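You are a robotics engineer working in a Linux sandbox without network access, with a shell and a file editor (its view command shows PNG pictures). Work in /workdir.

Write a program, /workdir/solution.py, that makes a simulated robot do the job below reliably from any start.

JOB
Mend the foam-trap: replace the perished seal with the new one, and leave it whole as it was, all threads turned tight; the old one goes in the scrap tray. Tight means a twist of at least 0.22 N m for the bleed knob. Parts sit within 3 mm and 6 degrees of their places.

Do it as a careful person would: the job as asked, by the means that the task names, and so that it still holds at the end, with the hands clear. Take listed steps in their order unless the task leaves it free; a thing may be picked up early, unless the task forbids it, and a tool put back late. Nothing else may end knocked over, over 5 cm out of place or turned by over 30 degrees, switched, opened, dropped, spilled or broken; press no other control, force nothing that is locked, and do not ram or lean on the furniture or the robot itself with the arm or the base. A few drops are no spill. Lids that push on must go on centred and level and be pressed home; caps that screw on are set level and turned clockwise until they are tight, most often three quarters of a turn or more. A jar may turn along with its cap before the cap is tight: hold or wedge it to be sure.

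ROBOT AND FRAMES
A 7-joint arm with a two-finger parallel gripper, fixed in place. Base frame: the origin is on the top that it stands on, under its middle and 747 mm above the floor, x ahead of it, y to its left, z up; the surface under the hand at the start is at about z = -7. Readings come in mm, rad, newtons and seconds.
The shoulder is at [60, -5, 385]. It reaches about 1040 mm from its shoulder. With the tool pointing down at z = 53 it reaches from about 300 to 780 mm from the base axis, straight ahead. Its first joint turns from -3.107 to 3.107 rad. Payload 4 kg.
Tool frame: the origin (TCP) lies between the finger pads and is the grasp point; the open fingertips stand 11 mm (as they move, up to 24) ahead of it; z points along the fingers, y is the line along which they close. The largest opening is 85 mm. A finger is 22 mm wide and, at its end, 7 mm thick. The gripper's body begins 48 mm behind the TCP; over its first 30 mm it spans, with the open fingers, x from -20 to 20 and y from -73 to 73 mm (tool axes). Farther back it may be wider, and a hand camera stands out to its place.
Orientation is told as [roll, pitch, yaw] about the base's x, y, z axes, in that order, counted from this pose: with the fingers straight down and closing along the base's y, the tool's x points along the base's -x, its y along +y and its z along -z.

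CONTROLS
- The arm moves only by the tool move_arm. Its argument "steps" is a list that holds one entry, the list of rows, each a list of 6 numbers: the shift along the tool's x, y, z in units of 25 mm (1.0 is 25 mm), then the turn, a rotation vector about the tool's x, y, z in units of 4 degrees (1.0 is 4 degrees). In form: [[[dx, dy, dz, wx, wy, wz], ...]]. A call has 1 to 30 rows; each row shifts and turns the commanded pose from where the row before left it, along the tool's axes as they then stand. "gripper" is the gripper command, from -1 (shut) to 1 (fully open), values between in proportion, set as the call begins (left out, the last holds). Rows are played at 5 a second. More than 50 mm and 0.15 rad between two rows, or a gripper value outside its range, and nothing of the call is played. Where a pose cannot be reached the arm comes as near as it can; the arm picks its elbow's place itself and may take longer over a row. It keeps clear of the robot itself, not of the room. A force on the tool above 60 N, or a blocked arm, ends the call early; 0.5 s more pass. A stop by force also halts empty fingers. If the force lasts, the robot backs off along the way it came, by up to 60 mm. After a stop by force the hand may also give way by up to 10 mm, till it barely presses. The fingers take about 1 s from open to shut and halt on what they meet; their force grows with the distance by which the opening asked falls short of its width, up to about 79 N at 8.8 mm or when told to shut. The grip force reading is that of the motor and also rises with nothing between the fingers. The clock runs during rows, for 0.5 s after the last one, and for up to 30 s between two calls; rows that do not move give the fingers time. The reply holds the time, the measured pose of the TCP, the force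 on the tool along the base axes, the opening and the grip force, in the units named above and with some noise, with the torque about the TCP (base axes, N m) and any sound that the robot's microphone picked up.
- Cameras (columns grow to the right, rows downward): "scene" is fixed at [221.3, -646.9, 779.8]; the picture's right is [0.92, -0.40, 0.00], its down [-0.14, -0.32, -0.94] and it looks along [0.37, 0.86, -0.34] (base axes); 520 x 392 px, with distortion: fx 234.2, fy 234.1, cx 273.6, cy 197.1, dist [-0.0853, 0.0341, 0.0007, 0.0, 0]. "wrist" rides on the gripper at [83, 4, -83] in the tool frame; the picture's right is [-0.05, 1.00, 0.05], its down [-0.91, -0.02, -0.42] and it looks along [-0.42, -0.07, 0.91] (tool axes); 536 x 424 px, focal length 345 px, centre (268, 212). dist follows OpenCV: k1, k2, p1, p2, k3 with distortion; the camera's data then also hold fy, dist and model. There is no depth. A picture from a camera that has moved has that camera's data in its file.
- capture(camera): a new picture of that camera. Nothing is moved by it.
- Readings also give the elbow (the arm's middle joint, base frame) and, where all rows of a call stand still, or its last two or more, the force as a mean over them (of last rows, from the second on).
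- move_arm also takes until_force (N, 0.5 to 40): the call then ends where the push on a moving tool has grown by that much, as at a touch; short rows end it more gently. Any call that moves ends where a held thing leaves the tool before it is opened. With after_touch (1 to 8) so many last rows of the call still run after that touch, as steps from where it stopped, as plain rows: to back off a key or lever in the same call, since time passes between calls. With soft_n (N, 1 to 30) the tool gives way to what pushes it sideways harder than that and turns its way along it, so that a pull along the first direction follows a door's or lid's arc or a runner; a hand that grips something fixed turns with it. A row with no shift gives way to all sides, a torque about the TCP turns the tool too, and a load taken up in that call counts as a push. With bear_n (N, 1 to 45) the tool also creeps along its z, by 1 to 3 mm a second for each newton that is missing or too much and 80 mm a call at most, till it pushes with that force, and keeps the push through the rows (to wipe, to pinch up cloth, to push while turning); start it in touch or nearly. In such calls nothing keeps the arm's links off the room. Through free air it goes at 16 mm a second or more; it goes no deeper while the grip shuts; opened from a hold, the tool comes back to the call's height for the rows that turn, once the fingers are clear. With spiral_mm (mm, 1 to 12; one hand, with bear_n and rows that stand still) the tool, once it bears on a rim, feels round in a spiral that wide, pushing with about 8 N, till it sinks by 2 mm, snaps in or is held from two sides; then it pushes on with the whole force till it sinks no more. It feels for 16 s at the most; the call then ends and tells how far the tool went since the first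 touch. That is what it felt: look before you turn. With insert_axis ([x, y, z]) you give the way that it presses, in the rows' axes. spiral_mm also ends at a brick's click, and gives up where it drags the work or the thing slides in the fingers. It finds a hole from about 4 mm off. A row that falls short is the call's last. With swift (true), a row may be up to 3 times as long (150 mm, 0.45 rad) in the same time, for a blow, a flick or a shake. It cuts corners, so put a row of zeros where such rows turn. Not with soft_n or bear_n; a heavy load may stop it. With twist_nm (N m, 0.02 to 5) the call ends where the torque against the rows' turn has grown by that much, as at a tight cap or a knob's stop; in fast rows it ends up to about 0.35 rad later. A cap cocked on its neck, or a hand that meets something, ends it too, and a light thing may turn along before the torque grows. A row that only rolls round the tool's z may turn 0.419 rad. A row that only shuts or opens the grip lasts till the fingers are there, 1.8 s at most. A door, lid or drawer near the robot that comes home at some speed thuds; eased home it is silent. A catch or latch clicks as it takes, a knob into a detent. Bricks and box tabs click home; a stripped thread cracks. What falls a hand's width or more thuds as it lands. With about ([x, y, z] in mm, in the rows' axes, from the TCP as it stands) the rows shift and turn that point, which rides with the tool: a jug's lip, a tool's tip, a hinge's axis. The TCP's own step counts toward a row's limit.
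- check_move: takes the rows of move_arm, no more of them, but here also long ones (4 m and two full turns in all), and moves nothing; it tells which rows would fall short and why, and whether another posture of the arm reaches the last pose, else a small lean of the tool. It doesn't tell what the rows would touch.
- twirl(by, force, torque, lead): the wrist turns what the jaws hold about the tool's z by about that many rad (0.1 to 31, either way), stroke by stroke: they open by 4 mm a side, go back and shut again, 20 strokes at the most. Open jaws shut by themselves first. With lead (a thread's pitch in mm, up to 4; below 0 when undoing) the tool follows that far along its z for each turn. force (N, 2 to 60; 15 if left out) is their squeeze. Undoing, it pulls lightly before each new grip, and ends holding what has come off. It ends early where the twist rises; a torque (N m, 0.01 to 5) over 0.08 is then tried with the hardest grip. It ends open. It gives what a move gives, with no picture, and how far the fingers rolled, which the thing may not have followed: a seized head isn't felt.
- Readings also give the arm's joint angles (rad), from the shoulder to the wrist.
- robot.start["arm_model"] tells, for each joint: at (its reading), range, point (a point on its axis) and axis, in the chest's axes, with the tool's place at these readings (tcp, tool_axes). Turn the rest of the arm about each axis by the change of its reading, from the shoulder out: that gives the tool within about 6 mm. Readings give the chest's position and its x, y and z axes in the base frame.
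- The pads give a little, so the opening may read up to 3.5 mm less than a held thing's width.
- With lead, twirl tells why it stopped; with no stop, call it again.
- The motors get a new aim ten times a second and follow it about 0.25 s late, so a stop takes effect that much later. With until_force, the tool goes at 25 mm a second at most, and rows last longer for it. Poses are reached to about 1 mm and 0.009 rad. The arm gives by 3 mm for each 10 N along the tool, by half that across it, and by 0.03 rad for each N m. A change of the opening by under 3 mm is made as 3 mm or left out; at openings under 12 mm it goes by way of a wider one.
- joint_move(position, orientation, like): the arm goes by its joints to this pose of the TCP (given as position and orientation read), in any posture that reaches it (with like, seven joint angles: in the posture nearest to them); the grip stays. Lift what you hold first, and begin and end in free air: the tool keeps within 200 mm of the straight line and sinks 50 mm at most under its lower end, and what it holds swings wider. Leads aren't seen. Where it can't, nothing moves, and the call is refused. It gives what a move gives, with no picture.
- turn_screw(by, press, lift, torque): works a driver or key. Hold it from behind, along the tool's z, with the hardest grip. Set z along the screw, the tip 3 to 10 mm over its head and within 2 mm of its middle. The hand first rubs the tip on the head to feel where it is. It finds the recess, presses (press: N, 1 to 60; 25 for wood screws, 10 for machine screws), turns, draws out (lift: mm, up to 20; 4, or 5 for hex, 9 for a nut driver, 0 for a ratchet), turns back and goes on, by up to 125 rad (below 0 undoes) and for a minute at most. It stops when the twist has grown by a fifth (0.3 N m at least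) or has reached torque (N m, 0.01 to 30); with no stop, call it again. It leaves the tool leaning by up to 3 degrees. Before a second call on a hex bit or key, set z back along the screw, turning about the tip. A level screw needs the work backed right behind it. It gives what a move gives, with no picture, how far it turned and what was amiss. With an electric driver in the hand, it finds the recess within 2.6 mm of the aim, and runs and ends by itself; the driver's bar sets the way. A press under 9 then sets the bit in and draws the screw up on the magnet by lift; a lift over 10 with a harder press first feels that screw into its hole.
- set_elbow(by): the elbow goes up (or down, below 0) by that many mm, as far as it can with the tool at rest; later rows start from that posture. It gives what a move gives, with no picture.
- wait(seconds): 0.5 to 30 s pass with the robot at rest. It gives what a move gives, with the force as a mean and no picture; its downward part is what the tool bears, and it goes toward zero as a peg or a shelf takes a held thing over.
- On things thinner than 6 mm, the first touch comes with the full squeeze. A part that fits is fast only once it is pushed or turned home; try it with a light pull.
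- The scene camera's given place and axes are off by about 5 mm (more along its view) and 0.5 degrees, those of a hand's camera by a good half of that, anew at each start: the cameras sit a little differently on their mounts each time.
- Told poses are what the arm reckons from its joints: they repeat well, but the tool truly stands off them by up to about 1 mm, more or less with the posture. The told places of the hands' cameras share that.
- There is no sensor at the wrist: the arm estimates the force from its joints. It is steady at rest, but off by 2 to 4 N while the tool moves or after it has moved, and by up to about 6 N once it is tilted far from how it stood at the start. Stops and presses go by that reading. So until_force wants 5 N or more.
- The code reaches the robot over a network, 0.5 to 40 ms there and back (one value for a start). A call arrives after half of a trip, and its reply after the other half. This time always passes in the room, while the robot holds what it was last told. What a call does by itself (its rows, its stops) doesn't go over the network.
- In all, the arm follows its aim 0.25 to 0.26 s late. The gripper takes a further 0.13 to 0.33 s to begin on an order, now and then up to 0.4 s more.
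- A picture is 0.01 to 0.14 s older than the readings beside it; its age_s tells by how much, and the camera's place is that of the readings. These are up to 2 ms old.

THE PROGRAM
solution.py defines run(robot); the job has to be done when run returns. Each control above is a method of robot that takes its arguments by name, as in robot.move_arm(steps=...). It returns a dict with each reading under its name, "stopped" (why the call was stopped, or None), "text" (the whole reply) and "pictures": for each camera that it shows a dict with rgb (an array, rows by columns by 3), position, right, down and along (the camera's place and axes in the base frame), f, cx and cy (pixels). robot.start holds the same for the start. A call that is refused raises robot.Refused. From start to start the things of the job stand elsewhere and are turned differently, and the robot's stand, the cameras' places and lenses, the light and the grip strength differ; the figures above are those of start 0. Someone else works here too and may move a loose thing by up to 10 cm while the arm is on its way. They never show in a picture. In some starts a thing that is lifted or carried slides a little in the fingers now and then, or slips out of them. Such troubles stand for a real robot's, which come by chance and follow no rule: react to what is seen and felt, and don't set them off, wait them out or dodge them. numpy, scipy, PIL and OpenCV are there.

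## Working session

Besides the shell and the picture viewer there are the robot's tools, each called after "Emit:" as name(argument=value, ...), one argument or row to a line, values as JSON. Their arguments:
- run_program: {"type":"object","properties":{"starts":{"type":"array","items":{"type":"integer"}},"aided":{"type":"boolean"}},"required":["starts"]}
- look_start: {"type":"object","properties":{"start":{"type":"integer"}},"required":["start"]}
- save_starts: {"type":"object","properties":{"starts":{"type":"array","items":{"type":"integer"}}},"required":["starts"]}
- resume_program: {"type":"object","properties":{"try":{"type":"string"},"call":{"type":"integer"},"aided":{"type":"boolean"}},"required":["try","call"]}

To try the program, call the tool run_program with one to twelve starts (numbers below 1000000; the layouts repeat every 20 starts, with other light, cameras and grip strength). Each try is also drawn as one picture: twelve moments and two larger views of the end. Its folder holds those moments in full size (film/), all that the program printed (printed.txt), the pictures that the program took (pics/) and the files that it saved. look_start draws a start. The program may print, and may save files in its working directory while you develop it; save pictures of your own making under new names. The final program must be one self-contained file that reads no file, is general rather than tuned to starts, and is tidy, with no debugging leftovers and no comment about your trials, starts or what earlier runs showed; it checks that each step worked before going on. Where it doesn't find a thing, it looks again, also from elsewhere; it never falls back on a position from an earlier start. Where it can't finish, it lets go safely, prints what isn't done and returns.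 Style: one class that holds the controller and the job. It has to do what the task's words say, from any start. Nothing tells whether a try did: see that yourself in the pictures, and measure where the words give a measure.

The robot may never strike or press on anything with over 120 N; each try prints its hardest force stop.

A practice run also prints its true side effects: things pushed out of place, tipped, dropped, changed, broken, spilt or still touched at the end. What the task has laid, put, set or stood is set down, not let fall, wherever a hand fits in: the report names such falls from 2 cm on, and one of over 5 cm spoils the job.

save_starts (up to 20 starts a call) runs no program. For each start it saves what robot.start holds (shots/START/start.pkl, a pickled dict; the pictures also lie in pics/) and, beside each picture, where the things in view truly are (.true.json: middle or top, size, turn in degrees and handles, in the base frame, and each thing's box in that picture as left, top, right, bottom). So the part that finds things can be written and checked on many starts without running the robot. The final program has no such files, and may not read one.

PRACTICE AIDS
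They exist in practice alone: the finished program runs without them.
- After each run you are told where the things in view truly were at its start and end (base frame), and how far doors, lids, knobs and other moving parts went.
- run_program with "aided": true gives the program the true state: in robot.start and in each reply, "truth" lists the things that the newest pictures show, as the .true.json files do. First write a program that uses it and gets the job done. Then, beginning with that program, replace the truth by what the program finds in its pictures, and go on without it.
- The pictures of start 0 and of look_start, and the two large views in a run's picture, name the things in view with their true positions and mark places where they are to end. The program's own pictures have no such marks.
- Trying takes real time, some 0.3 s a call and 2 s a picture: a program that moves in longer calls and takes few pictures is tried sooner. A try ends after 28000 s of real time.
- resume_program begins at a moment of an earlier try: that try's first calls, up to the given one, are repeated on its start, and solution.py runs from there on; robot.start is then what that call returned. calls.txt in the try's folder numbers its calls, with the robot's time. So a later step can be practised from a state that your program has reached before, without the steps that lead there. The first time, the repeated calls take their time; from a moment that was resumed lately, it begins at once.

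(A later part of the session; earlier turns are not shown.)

```bash
cd /workdir && wc -l src/*.py solution.py && cat src/a_vision.py
```

```text
   478 src/a_vision.py
   273 src/b_arm.py
   549 src/c_job.py
  1300 solution.py
  2600 total
"""Mend the foam-trap: strip it, scrap the perished seal, and build it up again on the new one.

Lengths are in mm, in the base frame unless they are said to be in the tool's. A part's place is
told by its foot (the middle of its lower face) and its axis. A heading is the direction in which
the hand's camera stands from the fingers; a lean tips the hand away from that direction.
"""
import re
from contextlib import suppress
from types import SimpleNamespace as Record

import cv2
import numpy as np
from scipy import ndimage
from scipy.spatial.transform import Rotation

UP = np.array([0.0, 0.0, 1.0])
FINGERS_DOWN = np.diag([-1.0, 1.0, -1.0])
SHOULDER = np.array([60.0, 0.0, 385.0])
MAST = np.array([-55.0, 160.0, 0.0])  # a post on the robot's own base, taller than its elbow
HALF_FINGER = 11.0
HIGH = 380.0                          # at this height the hand passes over everything

ROD_TOP = 184.0                       # over the table
THREAD = Record(pitch=1.25, length=7.5)
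BODY = [(90.0, 10.0), (65.0, 50.0), (4.0, ROD_TOP)]    # the trap's fixed part as (radius, height)
TIGHT = 1.0                           # N m; well over the 0.22 asked, as the arm feels twist coarsely
LEAN = np.radians(28)                 # lets the rod pass between the gripper and its camera
SIDES = np.linspace(-2.5, 2.5, 21)    # the headings to choose from, counted from straight outward
SLANTS = np.radians([-35, 55])        # leans, a quarter turn apart, that keep the hand off the table
TRAY = Record(length=130.0, width=100.0, height=25.0, floor=4.0)
CLUTTER_HEIGHT = 270.0                # allowed for whatever else stands on the table
CELL, MAP_REACH = 4.0, 600.0          # the map of the table round the trap

# seat, slack: the foot's height over the table in the whole trap, and how far over that it may
#   be felt to stop without there being anything else that it could have caught on.
# lean, hold, inset, squeeze: the grip; the fingers' lowest corner is `hold` over the foot and
#   `inset` behind the axis, and they are asked for `squeeze` less than the part's width.
# rims: circular edges as (radius, height, face: 1 upper or -1 lower), those of the wall first.
KNOB = Record(name="bleed knob", radius=16.0, height=22.0, seat=172.0, slack=5.0, colour="green",
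              lean=0.0, hold=4.0, inset=11.0, squeeze=6.5,
              rims=[(16.2, 5.5, -1), (16.2, 19.6, 1), (14.2, 22, 1), (10, 0, -1)])
PLATE = Record(name="top plate", radius=28.0, height=18.0, seat=154.0, slack=3.5, colour="black",
               lean=0.0, hold=3.0, inset=11.0, squeeze=6.5,
               rims=[(28, 6, -1), (28, 18, 1), (4.3, 18, 1), (21.5, 0.7, -1)])
TUBE = Record(name="sight tube", radius=25.5, height=110.0, seat=50.0, slack=4.5, colour="clear",
              lean=0.0, hold=78.0, inset=11.0, squeeze=6.5,
              rims=[(25.5, 0, -1), (25.5, 110, 1), (22.2, 0, -1), (22.2, 110, 1)])
FLOAT = Record(name="float", radius=18.0, height=42.0, seat=70.0, slack=10.0, colour="red",
               lean=LEAN, hold=8.0, inset=7.0, squeeze=6.5,
               rims=[(18, 4, -1), (18, 38, 1), (14, 0, -1), (14, 42, 1), (5.3, 0, -1), (5.3, 42, 1)])
NEW_SEAL = Record(name="new seal", radius=17.0, height=12.0, seat=58.0, slack=10.0, colour="blue",
                  lean=LEAN, hold=1.0, inset=4.0, squeeze=3.5,
                  rims=[(17, 0, -1), (17, 12, 1), (5.1, 0, -1), (5.1, 12, 1)])
OLD_SEAL = Record(**{**vars(NEW_SEAL), "name": "perished seal", "colour": "brown"})
ONE_WAY_UP = (KNOB, PLATE)
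VIVID = (KNOB, FLOAT, NEW_SEAL)


# ---------------------------------------------------------------- geometry

def wrap(angle):
    return (angle + np.pi) % (2 * np.pi) - np.pi


def norm(v):
    return np.linalg.norm(v, axis=-1)


def unit(v):
    return v / np.maximum(norm(v), 1e-9)[..., None]


def level(heading):
    return np.array([np.cos(heading), np.sin(heading), 0.0])


def at_height(point, z):
    return np.array([point[0], point[1], z])


def apart(a, b):
    """The distance between points as seen from above."""
    return norm((a - b)[..., :2])


def azimuth(point):
    return np.arctan2(point[1] - SHOULDER[1], point[0] - SHOULDER[0])


def attitude(heading, lean=0.0):
    """The tool's axes, as columns."""
    return Rotation.from_euler("xyz", [0, lean, heading + np.pi]).as_matrix() @ FINGERS_DOWN


def fingertip(opening):
    """How far the fingertips stand ahead of the TCP; their links swing on an arc."""
    return np.sqrt(57.15 ** 2 - (opening / 2 - 5.5) ** 2) - 32.6


def circle(middle, radius, count=8, axis=UP):
    first = unit(np.cross(axis, np.eye(3)[np.argmin(np.abs(axis))]))
    angles = np.arange(count)[:, None] * 2 * np.pi / count
    return middle + radius * (np.cos(angles) * first + np.sin(angles) * np.cross(axis, first))


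def grid(middle, reach, step, along=(1, 0, 0), across=(0, 1, 0)):
    """A square of points; the first index runs `along`, the second `across`."""
    ticks = np.arange(-round(reach / step), round(reach / step) + 1) * step
    return middle + ticks[:, None, None] * np.array(along) + ticks[None, :, None] * np.array(across)


def resting_axes(part):
    """The ways in which a part can come to rest; those that are alike at both ends have half as many."""
    count = max(18, round(part.height / 3))
    axes = [UP] + [level(angle) for angle in np.arange(count) * np.pi / count]
    return axes + [-axis for axis in axes if part in ONE_WAY_UP]


def stance(part, axis):
    """The way from a resting part's place, on the table under its middle, to its foot."""
    return (part.height / 2 if abs(axis[2]) > 0.5 else part.radius) * UP - part.height / 2 * axis


# ---------------------------------------------------------------- pictures

def make_view(picture):
    """A picture as a pinhole camera, with its chroma and the strength of its edges."""
    rgb = np.asarray(picture["rgb"], np.float32)
    focal = np.array([picture["f"], picture.get("fy", picture["f"])], float)
    centre = np.array([picture["cx"], picture["cy"]], float) - 0.5
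    if picture.get("dist") is not None:
        lens = np.array([[focal[0], 0, centre[0]], [0, focal[1], centre[1]], [0, 0, 1]])
        rgb = cv2.undistort(rgb, lens, np.asarray(picture["dist"], float))
    soft = np.log(cv2.GaussianBlur(rgb, (0, 0), 1.2) + 12)
    chroma = np.dstack([soft[..., 0] - soft[..., 1], soft[..., 1] - soft[..., 2]])
    light = np.sqrt(cv2.GaussianBlur(rgb.mean(2), (0, 0), 0.8) + 12) / 6
    layers = np.dstack([light, chroma])
    du, dv = (cv2.Scharr(layers, -1, *order) / 32 for order in ((1, 0), (0, 1)))
    return Record(place=np.array(picture["position"], float), focal=focal, centre=centre,
                  axes=np.array([picture[k] for k in ("right", "down", "along")], float),
                  chroma=chroma, open=np.ones(rgb.shape[:2], np.float32),
                  edges=np.dstack([(du * du).sum(2), (du * dv).sum(2), (dv * dv).sum(2)]))


def project(view, points):
    local = (points - view.place) @ view.axes.T
    return view.centre + view.focal * local[..., :2] / np.maximum(local[..., 2:], 1.0)


def sight(view, pixels, z):
    """The points at height z that pixels show."""
    rays = ((pixels - view.centre) / view.focal) @ view.axes[:2] + view.axes[2]
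    return view.place + rays * (z - view.place[2]) / np.minimum(rays[..., 2:], -1e-3)


def sample(image, pixels):
    """An image's values at an array of pixels; zero outside it."""
    count = pixels.size // 2
    rows = np.resize(np.clip(pixels, -9, 9999).astype(np.float32), (count // 500 + 1, 500, 2))
    values = cv2.remap(np.asarray(image, np.float32), rows, None, cv2.INTER_LINEAR)
    return values.reshape(-1, *image.shape[2:])[:count].reshape(pixels.shape[:-1] + image.shape[2:])


def edge_strength(view, pixels, normals):
    """How sharply the picture changes across a line, and how sharply in all."""
    uu, uv, vv = np.moveaxis(sample(view.edges, pixels), -1, 0)
    nu, nv = normals[..., 0], normals[..., 1]
    return np.sqrt(np.abs(uu * nu * nu + 2 * uv * nu * nv + vv * nv * nv)), np.sqrt(uu + vv)


def trace(view, points, tangents):
    """Points on lines in space as pixels, with the lines' normals in the picture."""
    pixels = project(view, points)
    return pixels, unit(project(view, points + 0.2 * tangents) - pixels)[..., ::-1] * [1, -1]


def edge_score(view, points, tangents, visible=True):
    """Per outline: the summed evidence for its edges, and the number of its points in view."""
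    pixels, normals = trace(view, points, tangents)
    across, total = edge_strength(view, pixels, normals)
    along = np.sqrt(np.abs(total ** 2 - across ** 2))
    weight = visible * sample(view.open, pixels)
    return (weight * np.maximum(across - 2 * along, 0) / (total + 0.02)).sum(-1), weight.sum(-1)


def colour_mask(view, colour, wood=None):
    """The pixels that have a part's colour, or the table's, whose chroma is `wood`."""
    red, yellow = view.chroma[..., 0], view.chroma[..., 1]
    if colour == "green":
        in_glare = (red < -0.02) & (np.abs(yellow - 0.42) < 0.17)
        return (red < -0.15) & (yellow > 0.1) | in_glare
    if colour == "blue":
        return (red < 0.0) & (yellow < -0.1) & (red + yellow < -0.35)
    depth = view.chroma @ wood / (wood @ wood)
    hue = wrap(np.arctan2(yellow, red) - np.arctan2(wood[1], wood[0]))
    bare = (depth > 0.62) & (depth < 1.7) & (np.abs(hue) < 0.22)
    if colour == "wood":
        return bare
    if colour == "red":
        return red > max(0.45, wood[0] + 0.17)
    if colour == "brown":
        return (red > 0.15) & (red < 0.75) & (yellow > 0.0)
    if colour == "black":
        return (norm(view.chroma) < 0.5) & ~bare
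    return (depth > 0.25) & (np.abs(hue) < 1.0)


def sharp_mask(view, spread, least=0.04):
    """The pixels near an edge that is sharper than the table's grain."""
    return ndimage.maximum_filter(view.edges[..., 0] + view.edges[..., 2], spread) > least ** 2


def outline(part, feet, axis, eye, count=36):
    """Points on a part's rims and flanks for each foot, their tangents, and which the eye sees."""
    feet = np.asarray(feet)[..., None, :]
    lines = []
    for radius, height, face in part.rims:
        spokes = circle(0, 1, count if radius > 8 else count // 2, axis)
        points = feet + height * axis + radius * spokes
        rays = unit(eye - points)
        rise = rays @ axis
        visible = (np.abs(rise) if part is TUBE else face * rise) > 0.2
        if radius > 8:
            visible |= ((rays * spokes).sum(-1) > 0) & ((radius >= part.radius) | (face * rise > -0.5))
        else:
            drift = (rays - rise[..., None] * axis) * (part.height / (np.abs(rise) + 1e-6))[..., None]
            visible |= norm(radius * spokes + drift) < radius - 0.5
        lines.append((points, np.cross(axis, spokes), visible))
    (radius, low, _), (_, high, _) = part.rims[:2]
    side = np.cross(axis, eye - feet)
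    cosine = np.minimum(radius / (norm(side) + 1e-6), 1.0)[..., None]
    heights = np.linspace(low, high, 2 + max(2, round(count * (high - low) / 180)))[1:-1, None]
    for sign in (-1, 1):
        spoke = cosine * np.cross(unit(side), axis) + sign * np.sqrt(1 - cosine ** 2) * unit(side)
        lines.append((feet + radius * spoke + heights * axis, axis, cosine[..., 0] < 0.7))
    return (np.concatenate([p for p, _, _ in lines], -2),
            np.concatenate([np.broadcast_to(t, p.shape) for p, t, _ in lines], -2),
            np.concatenate([np.broadcast_to(v, p.shape[:-1]) for p, _, v in lines], -1))


def colour_share(part, views, feet, axis, wood):
    """For each foot: how much of a part there would show the part's colour."""
    points = circle(np.asarray(feet)[..., None, :] + 0.7 * part.height * axis, 0.65 * part.radius, 8, axis)
    hits, seen = 0.0, 1e-3
    for view in views:
        pixels = project(view, points)
        hits = hits + sample(colour_mask(view, part.colour, wood) * view.open, pixels).sum(-1)
        seen = seen + sample(view.open, pixels).sum(-1)
    return hits / seen


def likeliest(part, views, feet, axis, wood, least_share=0.3):
    """The foot, out of many, at which colour and edges speak most for the part; and its score."""
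    feet = feet.reshape(-1, 3)
    best = (feet[0] if len(feet) else np.zeros(3), 0.0)
    for batch in np.array_split(feet, 1 + len(feet) // 1500):
        share = colour_share(part, views, batch, axis, wood)
        batch, share = batch[share >= least_share], share[share >= least_share]
        if len(batch):
            evidence, seen = np.sum(
                [edge_score(v, *outline(part, batch, axis, v.place, 24)) for v in views], 0)
            score = evidence / (np.maximum(seen, 15 + part.height / 2) + 15) * (0.5 + 0.5 * share)
            if score.max() > best[1]:
                best = (batch[score.argmax()], score.max())
    return best


def edge_offsets(view, pixels, normals, reach):
    """How far along each normal the nearest clear edge lies, and whether there is one."""
    steps = np.arange(-reach - 0.5, reach + 0.75, 0.5)
    across, total = edge_strength(view, pixels[:, None] + steps[:, None] * normals[:, None],
                                  normals[:, None])
    before, here, after = across[:, :-2], across[:, 1:-1], across[:, 2:]
    peaks = (here >= before) & (here > after) & (here > 0.85 * total[:, 1:-1]) & (here > 0.012)
    merit = peaks * np.sqrt(here) * np.exp(-(steps[1:-1] / reach) ** 2)
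    pick = np.arange(len(pixels)), merit.argmax(1)
    bend = np.maximum(2 * here[pick] - before[pick] - after[pick], 1e-9)
    return steps[1:-1][pick[1]] + np.clip(0.25 * (after[pick] - before[pick]) / bend, -1, 1), peaks[pick]


def fit_part(part, views, foot, axis, freedoms):
    """Pull a part's outline onto the pictures' edges.

    Each freedom is a shift and a turn (six numbers) as large as the doubt about it. `match` in
    the result is the share of the visible outline that ends on an edge.
    """
    freedoms = np.array(freedoms, float)

    def pose(amounts):
        change = amounts @ freedoms
        new_axis = Rotation.from_rotvec(change[3:]).apply(axis)
        return foot + change[:3] + part.height * (axis - new_axis), new_axis

    amounts = np.zeros(len(freedoms))
    for reach in (5, 4, 3, 2.5, 2, 2, 2):
        now, now_axis = pose(amounts)
        clues = []
        for view in views:
            points, tangents, visible = outline(part, now, now_axis, view.place, 72)
            pixels, normals = trace(view, points, tangents)
            gap, found = edge_offsets(view, pixels, normals, reach)
            levers = points - now - part.height * now_axis
            moves = freedoms[:, None, :3] + np.cross(freedoms[:, None, 3:], levers)
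            slope = 100 * ((project(view, points + moves / 100) - pixels) * normals).sum(-1).T
            shown = visible & (sample(view.open, pixels) > 0.9)
            clues.append((slope[shown], gap[shown], found[shown]))
        slope, gap, found = map(np.concatenate, zip(*clues))
        weighted = slope.T * found / (1 + (gap / (0.3 * reach)) ** 2) / 4
        amounts += np.linalg.solve(weighted @ slope + np.eye(len(amounts)), weighted @ gap - amounts)
    now, now_axis = pose(amounts)
    match = (found & (np.abs(gap) < 1.0)).sum() / (max(len(gap), 0.6 * visible.sum()) + 10)
    return Record(foot=now, axis=now_axis, match=match)


def shifts(x, y, z):
    return np.diag([x, y, z, 0, 0, 0])[:3]


def find_part(part, views, places, axes, wood, least_share):
    """The place and axis, out of many, with which a resting part fits the pictures best.

    One that may have fallen can also be propped on something, if that fits clearly better.
    """
    guesses = [(*likeliest(part, views, places + stance(part, axis), axis, wood, least_share), axis)
               for axis in axes]
    fallen, finds = len(axes) > 1, []
    flat, propped = np.diag([4, 4, 0.4, 0, 0, 0.15]), np.diag([4, 4, 3, 0.2, 0.2, 0.15])
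    for foot, _, axis in sorted(guesses, key=lambda guess: -guess[1])[:8]:
        for freedoms, handicap in ((flat, 0.0), (propped, 0.2))[:1 + fallen]:
            fit = fit_part(part, views, foot, axis, freedoms)
            score = likeliest(part, views, fit.foot, fit.axis, wood, least_share)[1]
            finds.append(Record(part=part, place=fit.foot - stance(part, fit.axis), axis=fit.axis,
                                fallen=fallen, merit=fit.match + score, score=score, handicap=handicap))
    return max(finds, key=lambda find: find.merit - find.handicap)


def stands_out(part, views, places, wood):
    """Which places show the part's colour, and sharp edges in every view that they lie in."""
    plain = colour_share(part, views, places + (part.radius - 0.7 * part.height) * UP, UP, wood) < 0.3
    for view in views:
        spread = round(2.2 * part.radius * view.focal[0] / view.place[2])
        smooth = ~sharp_mask(view, spread, 0.025 if part is TUBE else 0.04)
        plain |= sample(smooth * view.open, project(view, places + part.radius * UP)) > 0.5
    return ~plain


def hide(view, corners):
    """Leave the pixels that show a convex body out of a view."""
    cv2.fillConvexPoly(view.open, cv2.convexHull(project(view, corners).round().astype(np.int32)), 0)


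def hide_fingers(view, position, axes, opening):
    """Leave each finger's pad, rib and links out of a view."""
    pad, tip = opening / 2, fingertip(opening)
    pieces = [[(12, pad + y, tip + z) for y in (-0.3, 9) for z in (1, -39)],
              [(9, pad + y, tip + z) for y, z in ((5, -2), (16, -2), (18, -45), (5, -45))],
              [(15, pad + 2, tip - 35), (15, pad + 34, tip - 38), (20, pad + 48, -62),
               (21, pad + 3, tip - 43), (21, 4, -72)]]
    for side in (-1, 1):
        for piece in pieces:
            corners = np.array([(sign * x, side * y, z) for x, y, z in piece for sign in (-1, 1)])
            hide(view, position + corners @ axes.T)


def news(view, earlier, z):
    """A view less the edges that an earlier one, from about the same place over height z, had too."""
    pixels = np.indices(view.open.shape[::-1]).T
    now, then = (v.edges[..., 0] + v.edges[..., 2] for v in (view, earlier))
    then = sample(ndimage.maximum_filter(then * earlier.open, 5), project(earlier, sight(view, pixels, z)))
    fresh = (now > 2.5 * then) & ndimage.binary_erosion(view.open, iterations=5)
    return Record(**{**vars(view), "edges": view.edges * fresh[..., None]})


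def sight_plate(view, trap, wood):
    """Where one view puts the top plate of a trap that is roughly known, and the line of sight."""
    feet = np.array([grid(trap + (KNOB.seat + z) * UP, 14, 1) for z in range(-12, 13, 6)])
    knob = fit_part(KNOB, [view], likeliest(KNOB, [view], feet, UP, wood, 0.0)[0], UP, shifts(6, 6, 8)).foot
    green = cv2.dilate(colour_mask(view, "green").astype(np.uint8), np.ones((5, 5)))
    rim, fits = [Record(**{**vars(view), "open": view.open * (1 - green)})], []
    for depth in (-12, -6, 0, 6):
        feet = grid(knob + depth * unit(view.place - knob) - PLATE.height * UP, 4, 0.5)
        fits.append(fit_part(PLATE, rim, likeliest(PLATE, rim, feet, UP, wood)[0], UP, shifts(6, 6, 8)))
    fit = max(fits, key=lambda fit: fit.match)
    return Record(foot=fit.foot, match=fit.match, ray=fit.foot + PLATE.height * UP - view.place)


def knob_guesses(view):
    """(merit, place) for each green spot that could be the knob on top of the trap."""
    _, _, stats, middles = cv2.connectedComponentsWithStats(colour_mask(view, "green").astype(np.uint8))
    guesses = []
    for area, pixel in zip(stats[1:, cv2.CC_STAT_AREA], middles[1:]):
        place = sight(view, pixel, KNOB.seat + 8)
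        size = np.sqrt(area) * ((place - view.place) @ view.axes[2]) / view.focal[0]
        if 12 < size < 60 and 230 < apart(place, SHOULDER) < 760:
            below = np.array([at_height(place, z) for z in range(60, 120, 5)])
            redness = sample(view.chroma @ [1.0, -1.0], project(view, below)).max()
            guesses.append((np.clip(redness, 0, 0.5) - 2 * abs(np.log(size / 30)), place))
    return guesses


def solve_mount(sightings, height, doubt):
    """The foot that all sightings agree on, and the camera's shift and turn that make them agree."""
    rows = [np.diag([0, 0, 1 / doubt] + [1 / 3.0] * 3 + [1 / 0.005] * 3)]
    values = [rows[0][2] * height]
    for s in sightings:
        along = np.outer(unit(s.ray), unit(s.ray))
        weight = (np.eye(3) - along) / 0.4 + along / (0.6 * (norm(s.ray) / 150) ** 2)
        rows.append(weight @ np.hstack([np.eye(3), -s.axes, np.cross(s.ray, s.axes.T).T]))
        values.append(weight @ s.foot)
    return np.split(np.linalg.lstsq(np.vstack(rows), np.concatenate(values), rcond=None)[0], 3)


def table_chroma(views, trap):
    """The table's colour, taken from a ring round the trap."""
    ring = grid(trap, 260, 10)
    ring = ring[(apart(ring, trap) > 110) & (apart(ring, trap) < 260)]
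    values = [sample(v.chroma, project(v, ring))[sample(v.open, project(v, ring)) > 0.9] for v in views]
    return np.median(np.concatenate(values), 0)


def bare_votes(views, points, wood):
    """For each point: in how many views it shows bare table, and in how many it shows at all."""
    pixels = [project(view, points) for view in views]
    bare = sum(sample(colour_mask(v, "wood", wood) * v.open, p) for v, p in zip(views, pixels))
    return bare, sum(sample(v.open, p) for v, p in zip(views, pixels))


def clutter_map(views, cells, wood):
    """The cells that no view shows as table, or that some view shows as a sharp foreign edge."""
    clutter = bare_votes(views, cells, wood)[0] < 0.5
    for view in views:
        foreign = sharp_mask(view, 9) & ~colour_mask(view, "wood", wood)
        clutter |= sample(foreign * view.open, project(view, cells)) > 0.5
    return clutter


def tray_gap(points, middle, turn):
    """How far points lie outside the tray's rim as seen from above; below zero inside it."""
    local = np.abs((points - middle) @ np.array([level(turn), level(turn + np.pi / 2)]).T)
    return (local - [TRAY.length / 2, TRAY.width / 2]).max(-1)


def tray_rim(turn):
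    """Points on the straight stretches of the tray's rim, from its middle, with their tangents."""
    points, tangents = [], []
    for quarter, (out, run) in enumerate([(TRAY.length, TRAY.width), (TRAY.width, TRAY.length)] * 2):
        normal, tangent = level(turn + quarter * np.pi / 2), level(turn + (quarter + 1) * np.pi / 2)
        points += [normal * (out / 2 - 1) + tangent * run * t for t in np.linspace(-0.4, 0.4, 12)]
        tangents += [tangent] * 12
    return np.array(points), np.array(tangents)


def find_tray(views, near, reach, trap, wood):
    """The tray as a patch of its size that is not table, set exactly by its rim's edges."""
    points = grid(at_height(near, trap[2] + TRAY.height), reach + 90, CELL)
    bare, seen = bare_votes(views, points - 8 * UP, wood)
    foreign = ((seen - 2 * bare) / np.maximum(seen, 1)).astype(np.float32)
    allowed = (apart(points, trap) > 95) & (apart(points, near) <= reach)
    patches = []
    for turn in np.radians(np.arange(0, 180, 10)):
        gap = tray_gap(grid(np.zeros(3), 104, CELL), np.zeros(3), turn)
        inside, around = gap < -2, (gap > 6) & (gap < 20)
        kernel = inside / inside.sum() - around / around.sum()
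        patches.append(cv2.filter2D(foreign, -1, kernel / 2, borderType=cv2.BORDER_CONSTANT))
    merit = np.max(patches, 0)
    best = Record(middle=near, turn=0.0, score=0.0)
    for _ in range(3):
        peak = np.unravel_index((merit * allowed).argmax(), merit.shape)
        middles = grid(points[peak], 15, 1.5).reshape(-1, 1, 3)
        for turn in np.radians(np.arange(0, 180, 2)):
            rim, tangents = tray_rim(turn)
            evidence, count = np.sum([edge_score(v, middles + rim, tangents) for v in views], 0)
            score = evidence / (count + 10) * min(2 * merit[peak], 1.0)
            if score.max() > best.score:
                best = Record(middle=at_height(middles[score.argmax(), 0], trap[2]), turn=turn,
                              score=score.max())
        allowed &= apart(points, points[peak]) > 40
    return best
```

```bash
cd /workdir && cat src/b_arm.py
```

```text
# ---------------------------------------------------------------- the hand's room and reach

def working_grip(part, heading):
    """The grip on a standing part with which it goes onto the rod and off it.

    A grip's points are told from the part's place: `tcp` is where the hand goes, and `foot` and
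    `up` are what is to be lowest, and to point up, when the part is set down.
    """
    axes = attitude(heading, part.lean)
    corner = part.hold * UP - part.inset * level(heading)
    return Record(heading=heading, lean=part.lean, width=2 * part.radius, foot=np.zeros(3), up=UP,
                  tcp=corner + HALF_FINGER * axes[:, 0] - fingertip(2 * part.radius) * axes[:, 2],
                  axis=UP, makeshift=False)


def makeshift_grips(part, axis):
    """Grips that only fetch a part from a cramped place, or give it a quarter turn toward upright."""
    middle = stance(part, axis) + part.height / 2 * axis

    def grip(heading, lean, up=UP, width=2 * part.radius):
        fingers = attitude(heading, lean)[:, 2]
        half = part.height / 2 if abs(up @ axis) > 0.5 else part.radius
        tip = middle + 5 * fingers + max(0.0, half - 30) * up
        tip[2] = max(tip[2], 1.5 + HALF_FINGER * abs(np.sin(lean)))
        return Record(heading=heading, lean=lean, width=width, foot=middle - half * up, up=up,
                      tcp=tip - fingertip(width) * fingers, axis=axis, makeshift=True)

    top, compass = np.arctan2(axis[1], axis[0]), np.arange(12) * np.pi / 6
    if axis[2] > 0.5:
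        return [grip(heading, SLANTS[0]) for heading in compass]
    if axis[2] < -0.5:
        rising, fetches = compass, []
    else:
        rising = [top] if part in ONE_WAY_UP else [top, top + np.pi]
        fetches = [grip(top, 0.0), grip(top + np.pi, 0.0)]
        fetches += [grip(top + turn, lean, width=part.height) for turn in (np.pi / 2, -np.pi / 2)
                    for lean in (0.0, *SLANTS) if part is not TUBE]
    return fetches + [grip(side + turn, lean, level(side))
                      for side in rising for turn, lean in zip((0, np.pi), SLANTS)]


def gape(width):
    """The opening with which the fingers come and go."""
    return min(width + 22, 85.0)


def leeway(part):
    """The room to keep under a carried part, which may slide down as far as the fingers reach."""
    return max(20.0, part.height - part.hold + 6)


def hand_balls(opening):
    """Balls (x, y, z, radius) in the tool's frame that cover the fingers, hand and cameras."""
    pad, tip = opening / 2, fingertip(opening)
    side = [(-6, pad + 4, tip - 5, 7), (6, pad + 4, tip - 5, 7), (0, pad + 8, tip - 30, 13),
            (0, pad + 22, -30, 19), (0, 52, -62, 22), (55, 25, -150, 30)]
    middle = [(0, 0, -120, 42), (-42, 0, -100, 26), (82, 0, -95, 24), (0, 0, -190, 42),
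              (0, 0, -250, 45), (0, 0, -310, 55)]
    return np.array(side + [(x, -y, z, r) for x, y, z, r in side] + middle, float)


def stages(start, end, step):
    """Poses (position, heading, lean), a row apart, that lead from `start` to `end`."""
    turn = abs(end[1] - start[1]) + abs(end[2] - start[2])
    count = int(np.ceil(max(norm(end[0] - start[0]) / step, turn / 0.12, 1)))
    return list(zip(*(np.linspace(first, last, count + 1)[1:] for first, last in zip(start, end))))


def follow(model, joints, position, heading, lean):
    """The arm's joint angles at a pose close by, reached by their least motion; and its elbow."""
    points = np.vstack([model["point"], model["tcp"]]) + SHOULDER[2] * UP
    axes = unit(np.vstack([model["axis"], model["tool_axes"]]))
    for index, change in enumerate(joints - model["at"]):
        turn = cv2.Rodrigues(change * axes[index])[0].T
        points[index:] = points[index] + (points[index:] - points[index]) @ turn
        axes[index:] = axes[index:] @ turn
    way = np.append((position - points[7]) / 1000, cv2.Rodrigues(attitude(heading, lean) @ axes[7:])[0])
    effects = np.hstack([np.cross(axes[:7], points[7] - points[:7]) / 1000, axes[:7]])
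    return joints + effects @ np.linalg.solve(effects.T @ effects + 1e-4 * np.eye(6), way), points[3]


class FoamTrapJob:
    """The controller and the job."""

    def __init__(self, robot):
        self.robot = robot
        self.model = robot.start["arm_model"]
        self.aim, self.aim_axes = np.zeros(3), np.eye(3)    # the pose that the arm was last told
        self.camera_shift, self.camera_turn = np.zeros(3), np.zeros(3)
        self.trap = None                  # where the rod's axis meets the table
        self.wood = self.tray = None
        self.first_views = []             # of the table, before anything was moved
        self.room = None                  # map of the distance from the nearest clutter
        self.duds = []                    # places where the part in hand was sought or set down in vain
        self.misses = []                  # grips that have failed on that part
        self.stack = [OLD_SEAL, FLOAT, TUBE, PLATE, KNOB]
        self.loose = {}                   # part's name -> its part, place and axis off the trap
        self.held = None                  # the gripped part, with its grip in the tool's frame
        self.read(robot.start)

    # ------------------------------------------------------------ controller

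    def read(self, reply, trust=1.0):
        """Take in a reply. Readings are coarse, so the told pose follows them only by `trust`."""
        self.position = np.array(reply["position"], float)
        self.axes = Rotation.from_euler("xyz", reply["orientation"]).as_matrix() @ FINGERS_DOWN
        self.opening = float(reply["gripper_width"])
        self.grip_force = float(reply["finger_force"])
        self.joints = np.array(reply["joint angles"], float)
        self.aim = self.aim + trust * (self.position - self.aim)
        slip = Rotation.from_matrix(self.axes @ self.aim_axes.T).as_rotvec()
        self.aim_axes = Rotation.from_rotvec(trust * slip).as_matrix() @ self.aim_axes
        unwound = azimuth(self.position) + self.joints[6]
        self.heading = unwound + wrap(np.arctan2(self.aim_axes[1, 0], self.aim_axes[0, 0]) - unwound)
        self.lean = np.arcsin(self.aim_axes[2, 0])
        stop = reply["stopped"] or ""
        if self.held and ("left the tool" in stop or not self.grips(self.held.width)):
            self.held = None
            raise InterruptedError("it left the fingers")
        return stop

    def grips(self, width):
        return self.grip_force > 6 and -3 < self.opening - width < 2

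    def unwound(self, goal, heading):
        """A heading in the turn that the wrist reaches without running into its stop."""
        outward = azimuth(self.aim) + wrap(azimuth(goal) - azimuth(self.aim))
        return outward + wrap(heading - outward)

    def strain(self, path):
        """Zero where the arm follows a path with ease; about 1 at a joint's stop, with shoulder, elbow
        or wrist straight, the elbow far out to the side or at the mast, or the forearm rolled over."""
        joints, pose, strains = self.joints, (self.aim, self.heading, self.lean), []
        low, high = np.transpose(self.model["range"])
        for goal, heading, lean in path:
            for pose in stages(pose, (goal, self.unwound(goal, heading), lean), 40.0):
                joints, elbow = follow(self.model, joints, *pose)
                margin = np.minimum(joints - low, high - joints).min()
                sideways = abs((elbow - SHOULDER) @ level(azimuth(pose[0]) + np.pi / 2))
                jutting = max((sideways - 170) / 180, (150 - apart(elbow, MAST)) / 70)
                straight = (([0.25, 0.6, 0.55] - joints[1::2]) / [0.2, 0.4, 0.4]).max()
                rolled = (abs(joints[4]) - 1.2) / 0.8
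                strains.append(max(0.0, (0.35 - margin) / 0.3, straight, jutting, rolled))
        return (max(strains) + strains[-1]) / 2 + 3 * max(0.0, max(strains) - 0.8)

    def move(self, goal, heading=None, lean=None, step=40.0, **options):
        """Go straight to a pose, `step` mm a row. Tells whether the hand got there unstopped."""
        heading = self.heading if heading is None else self.unwound(goal, heading)
        lean = self.lean if lean is None else lean
        start, turn = self.aim, abs(heading - self.heading) + abs(lean - self.lean)
        square = attitude(self.heading, self.lean)
        skew = Rotation.from_matrix(self.aim_axes @ square.T).as_rotvec()
        poses = [(start, Rotation.from_rotvec(left * unit(skew)).as_matrix() @ square)
                 for left in np.arange(0, norm(skew) - 0.02, 0.12)[::-1]]
        poses += [(place, attitude(*angles))
                  for place, *angles in stages((start, self.heading, self.lean), (goal, heading, lean), step)]
        for first in range(0, len(poses), 30):
            rows = []
            for place, axes in poses[first:first + 30]:
                rotation = Rotation.from_matrix(self.aim_axes.T @ axes).as_rotvec(degrees=True)
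                rows.append(np.append((place - self.aim) @ self.aim_axes / 25, rotation / 4).tolist())
                self.aim, self.aim_axes = place, axes
            reply = self.robot.move_arm(steps=[rows], **options)
            short = bool(reply["stopped"]) or norm(reply["position"] - self.aim) > 4
            if short:
                way = unit(goal - start)
                self.aim = start + way * ((reply["position"] - start) @ way)
            astray = short and (turn > 0.03 or norm(reply["position"] - self.aim) > 2)
            self.read(reply, 1.0 if astray else 0.35)
            if short:
                return False
        return True

    def set_jaws(self, opening, rest=1):
        reply = self.robot.move_arm(steps=[[[0.0] * 6] * rest],
                                    gripper=float(np.clip(opening / 42.5 - 1, -1, 1)))
        self.read(reply, 1.0 if reply["stopped"] else 0.0)

    def look(self):
        """A view from the hand's camera, corrected for how it truly sits on its bracket."""
        view = make_view(self.robot.capture(camera="wrist")["pictures"]["wrist"])
        view.place += self.axes @ self.camera_shift
        view.axes = Rotation.from_rotvec(self.axes @ self.camera_turn).apply(view.axes)
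        hide_fingers(view, self.position, self.axes, self.opening)
        return view

    def swing(self, outward, reach, height, lean=0.0):
        """Go by the joints to a pose, with the elbow up and the wrist unwound."""
        place = at_height(SHOULDER + reach * level(outward), height)
        try:
            self.read(self.robot.joint_move(
                position=place.tolist(), orientation=[0.0, lean, float(wrap(outward + np.pi))],
                like=[float(outward), 0.3, 0.0, 1.4, 0.0, 1.4, 0.0]))
        except self.robot.Refused:
            self.move(place, outward, lean)

    def unfold(self):
        """Bring the arm into an easy posture high over the table. From behind the mast it comes
        round with the hand drawn in over the shoulder."""
        mast, reach = azimuth(MAST), np.clip(apart(self.position, SHOULDER), 400, 500)
        outward = min(azimuth(self.position), mast - 1.0)
        if min(azimuth(self.position), self.joints[0]) > mast - 0.15:
            self.swing(mast + 0.6, 400, 450)
            for side in (mast + 0.6, outward):
                self.swing(side, 100, 650, 0.35)
        self.swing(outward, reach, 420)

    def look_from(self, *pose):
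        if self.aim[2] < 320:
            self.move(at_height(self.aim, 320))
        self.move(*pose)
        return Record(**vars(self.look()), pose=pose)

    def look_down(self, spot, side, height, lean=0.0):
        """A view from high over a spot, or from as near to that as the arm comes with ease."""
        easy, heading = at_height(SHOULDER + level(azimuth(spot)) * 520, height), azimuth(spot) + side
        place = min(np.linspace(at_height(spot, height), easy, 9),
                    key=lambda at: max(self.strain([(at, heading, lean)]), 0.6) + apart(at, spot) / 900)
        return self.look_from(place, heading, lean)

    # ------------------------------------------------------------ finding the things

    def find_trap(self):
        """Try each green spot from close by; with none left, sweep the table for more."""
        guesses = [g for picture in self.robot.start["pictures"].values()
                   for g in knob_guesses(make_view(picture))]
        self.unfold()
        sweep = [SHOULDER + 530 * level(np.clip(azimuth(self.position) + turn, -2.6, azimuth(MAST) - 0.5))
                 for turn in (0, 0.7, -0.7, 1.3, -1.3)]
        tried = []
        while guesses or sweep:
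            if not guesses:
                guesses = knob_guesses(self.look_down(sweep.pop(0), 0.0, 450, 0.15))
                guesses += knob_guesses(make_view(self.robot.capture(camera="scene")["pictures"]["scene"]))
                continue
            guesses.sort(key=lambda guess: guess[0])
            place = guesses.pop()[1]
            if any(apart(place, other) < 50 for other in tried):
                continue
            tried.append(place)
            views = [self.look_down(place, side, 340) for side in (1.2, -1.2)]
            feet = np.array([grid(at_height(place, KNOB.seat + z), 90, 2) for z in (-20, -8, 4, 16)])
            foot, score = likeliest(KNOB, views, feet, UP, None)
            self.trap = fit_part(KNOB, views, foot, UP, shifts(5, 5, 10)).foot - KNOB.seat * UP
            self.wood = table_chroma(views, self.trap)
            if score > 0.08 and np.mean([sight_plate(v, self.trap, self.wood).match for v in views]) > 0.45:
                return
        raise RuntimeError("the foam-trap was not found")

    def calibrate(self):
        """Look at the top plate from all round and touch it: that fixes the trap and the camera."""
        outward = azimuth(self.trap)
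        sightings = []
        for height, side, lean in ((230, -0.8, 0), (230, -2.3, 0), (230, -1.6, LEAN), (300, -2.3, 0),
                                   (300, 0.8, 0), (230, 2.3, 0), (230, 1.6, LEAN), (230, 0.8, 0)):
            self.move(self.trap + height * UP, outward + side, lean)
            sightings.append(Record(**vars(sight_plate(self.look(), self.trap, self.wood)), axes=self.axes))
        usual = np.median([s.match for s in sightings])
        sightings = [s for s in sightings if s.match > max(0.3, 0.65 * usual)]
        if len(sightings) < 5:
            raise RuntimeError("the top of the foam-trap could not be measured")
        foot = solve_mount(sightings, self.trap[2] + PLATE.seat, 20.0)[0]
        straddle = 2 * KNOB.radius + 10
        touch = foot + (PLATE.height + fingertip(straddle)) * UP
        self.set_jaws(straddle)
        if not self.move(touch + 8 * UP, outward, 0.0) or self.move(touch - 8 * UP, step=1.0, until_force=6):
            raise RuntimeError("the top plate was not felt where it was seen")
        felt = self.position[2] - fingertip(self.opening) - PLATE.height
        foot, self.camera_shift, self.camera_turn = solve_mount(sightings, felt, 0.2)
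        self.trap = foot - PLATE.seat * UP
        self.move(touch + 40 * UP)
```

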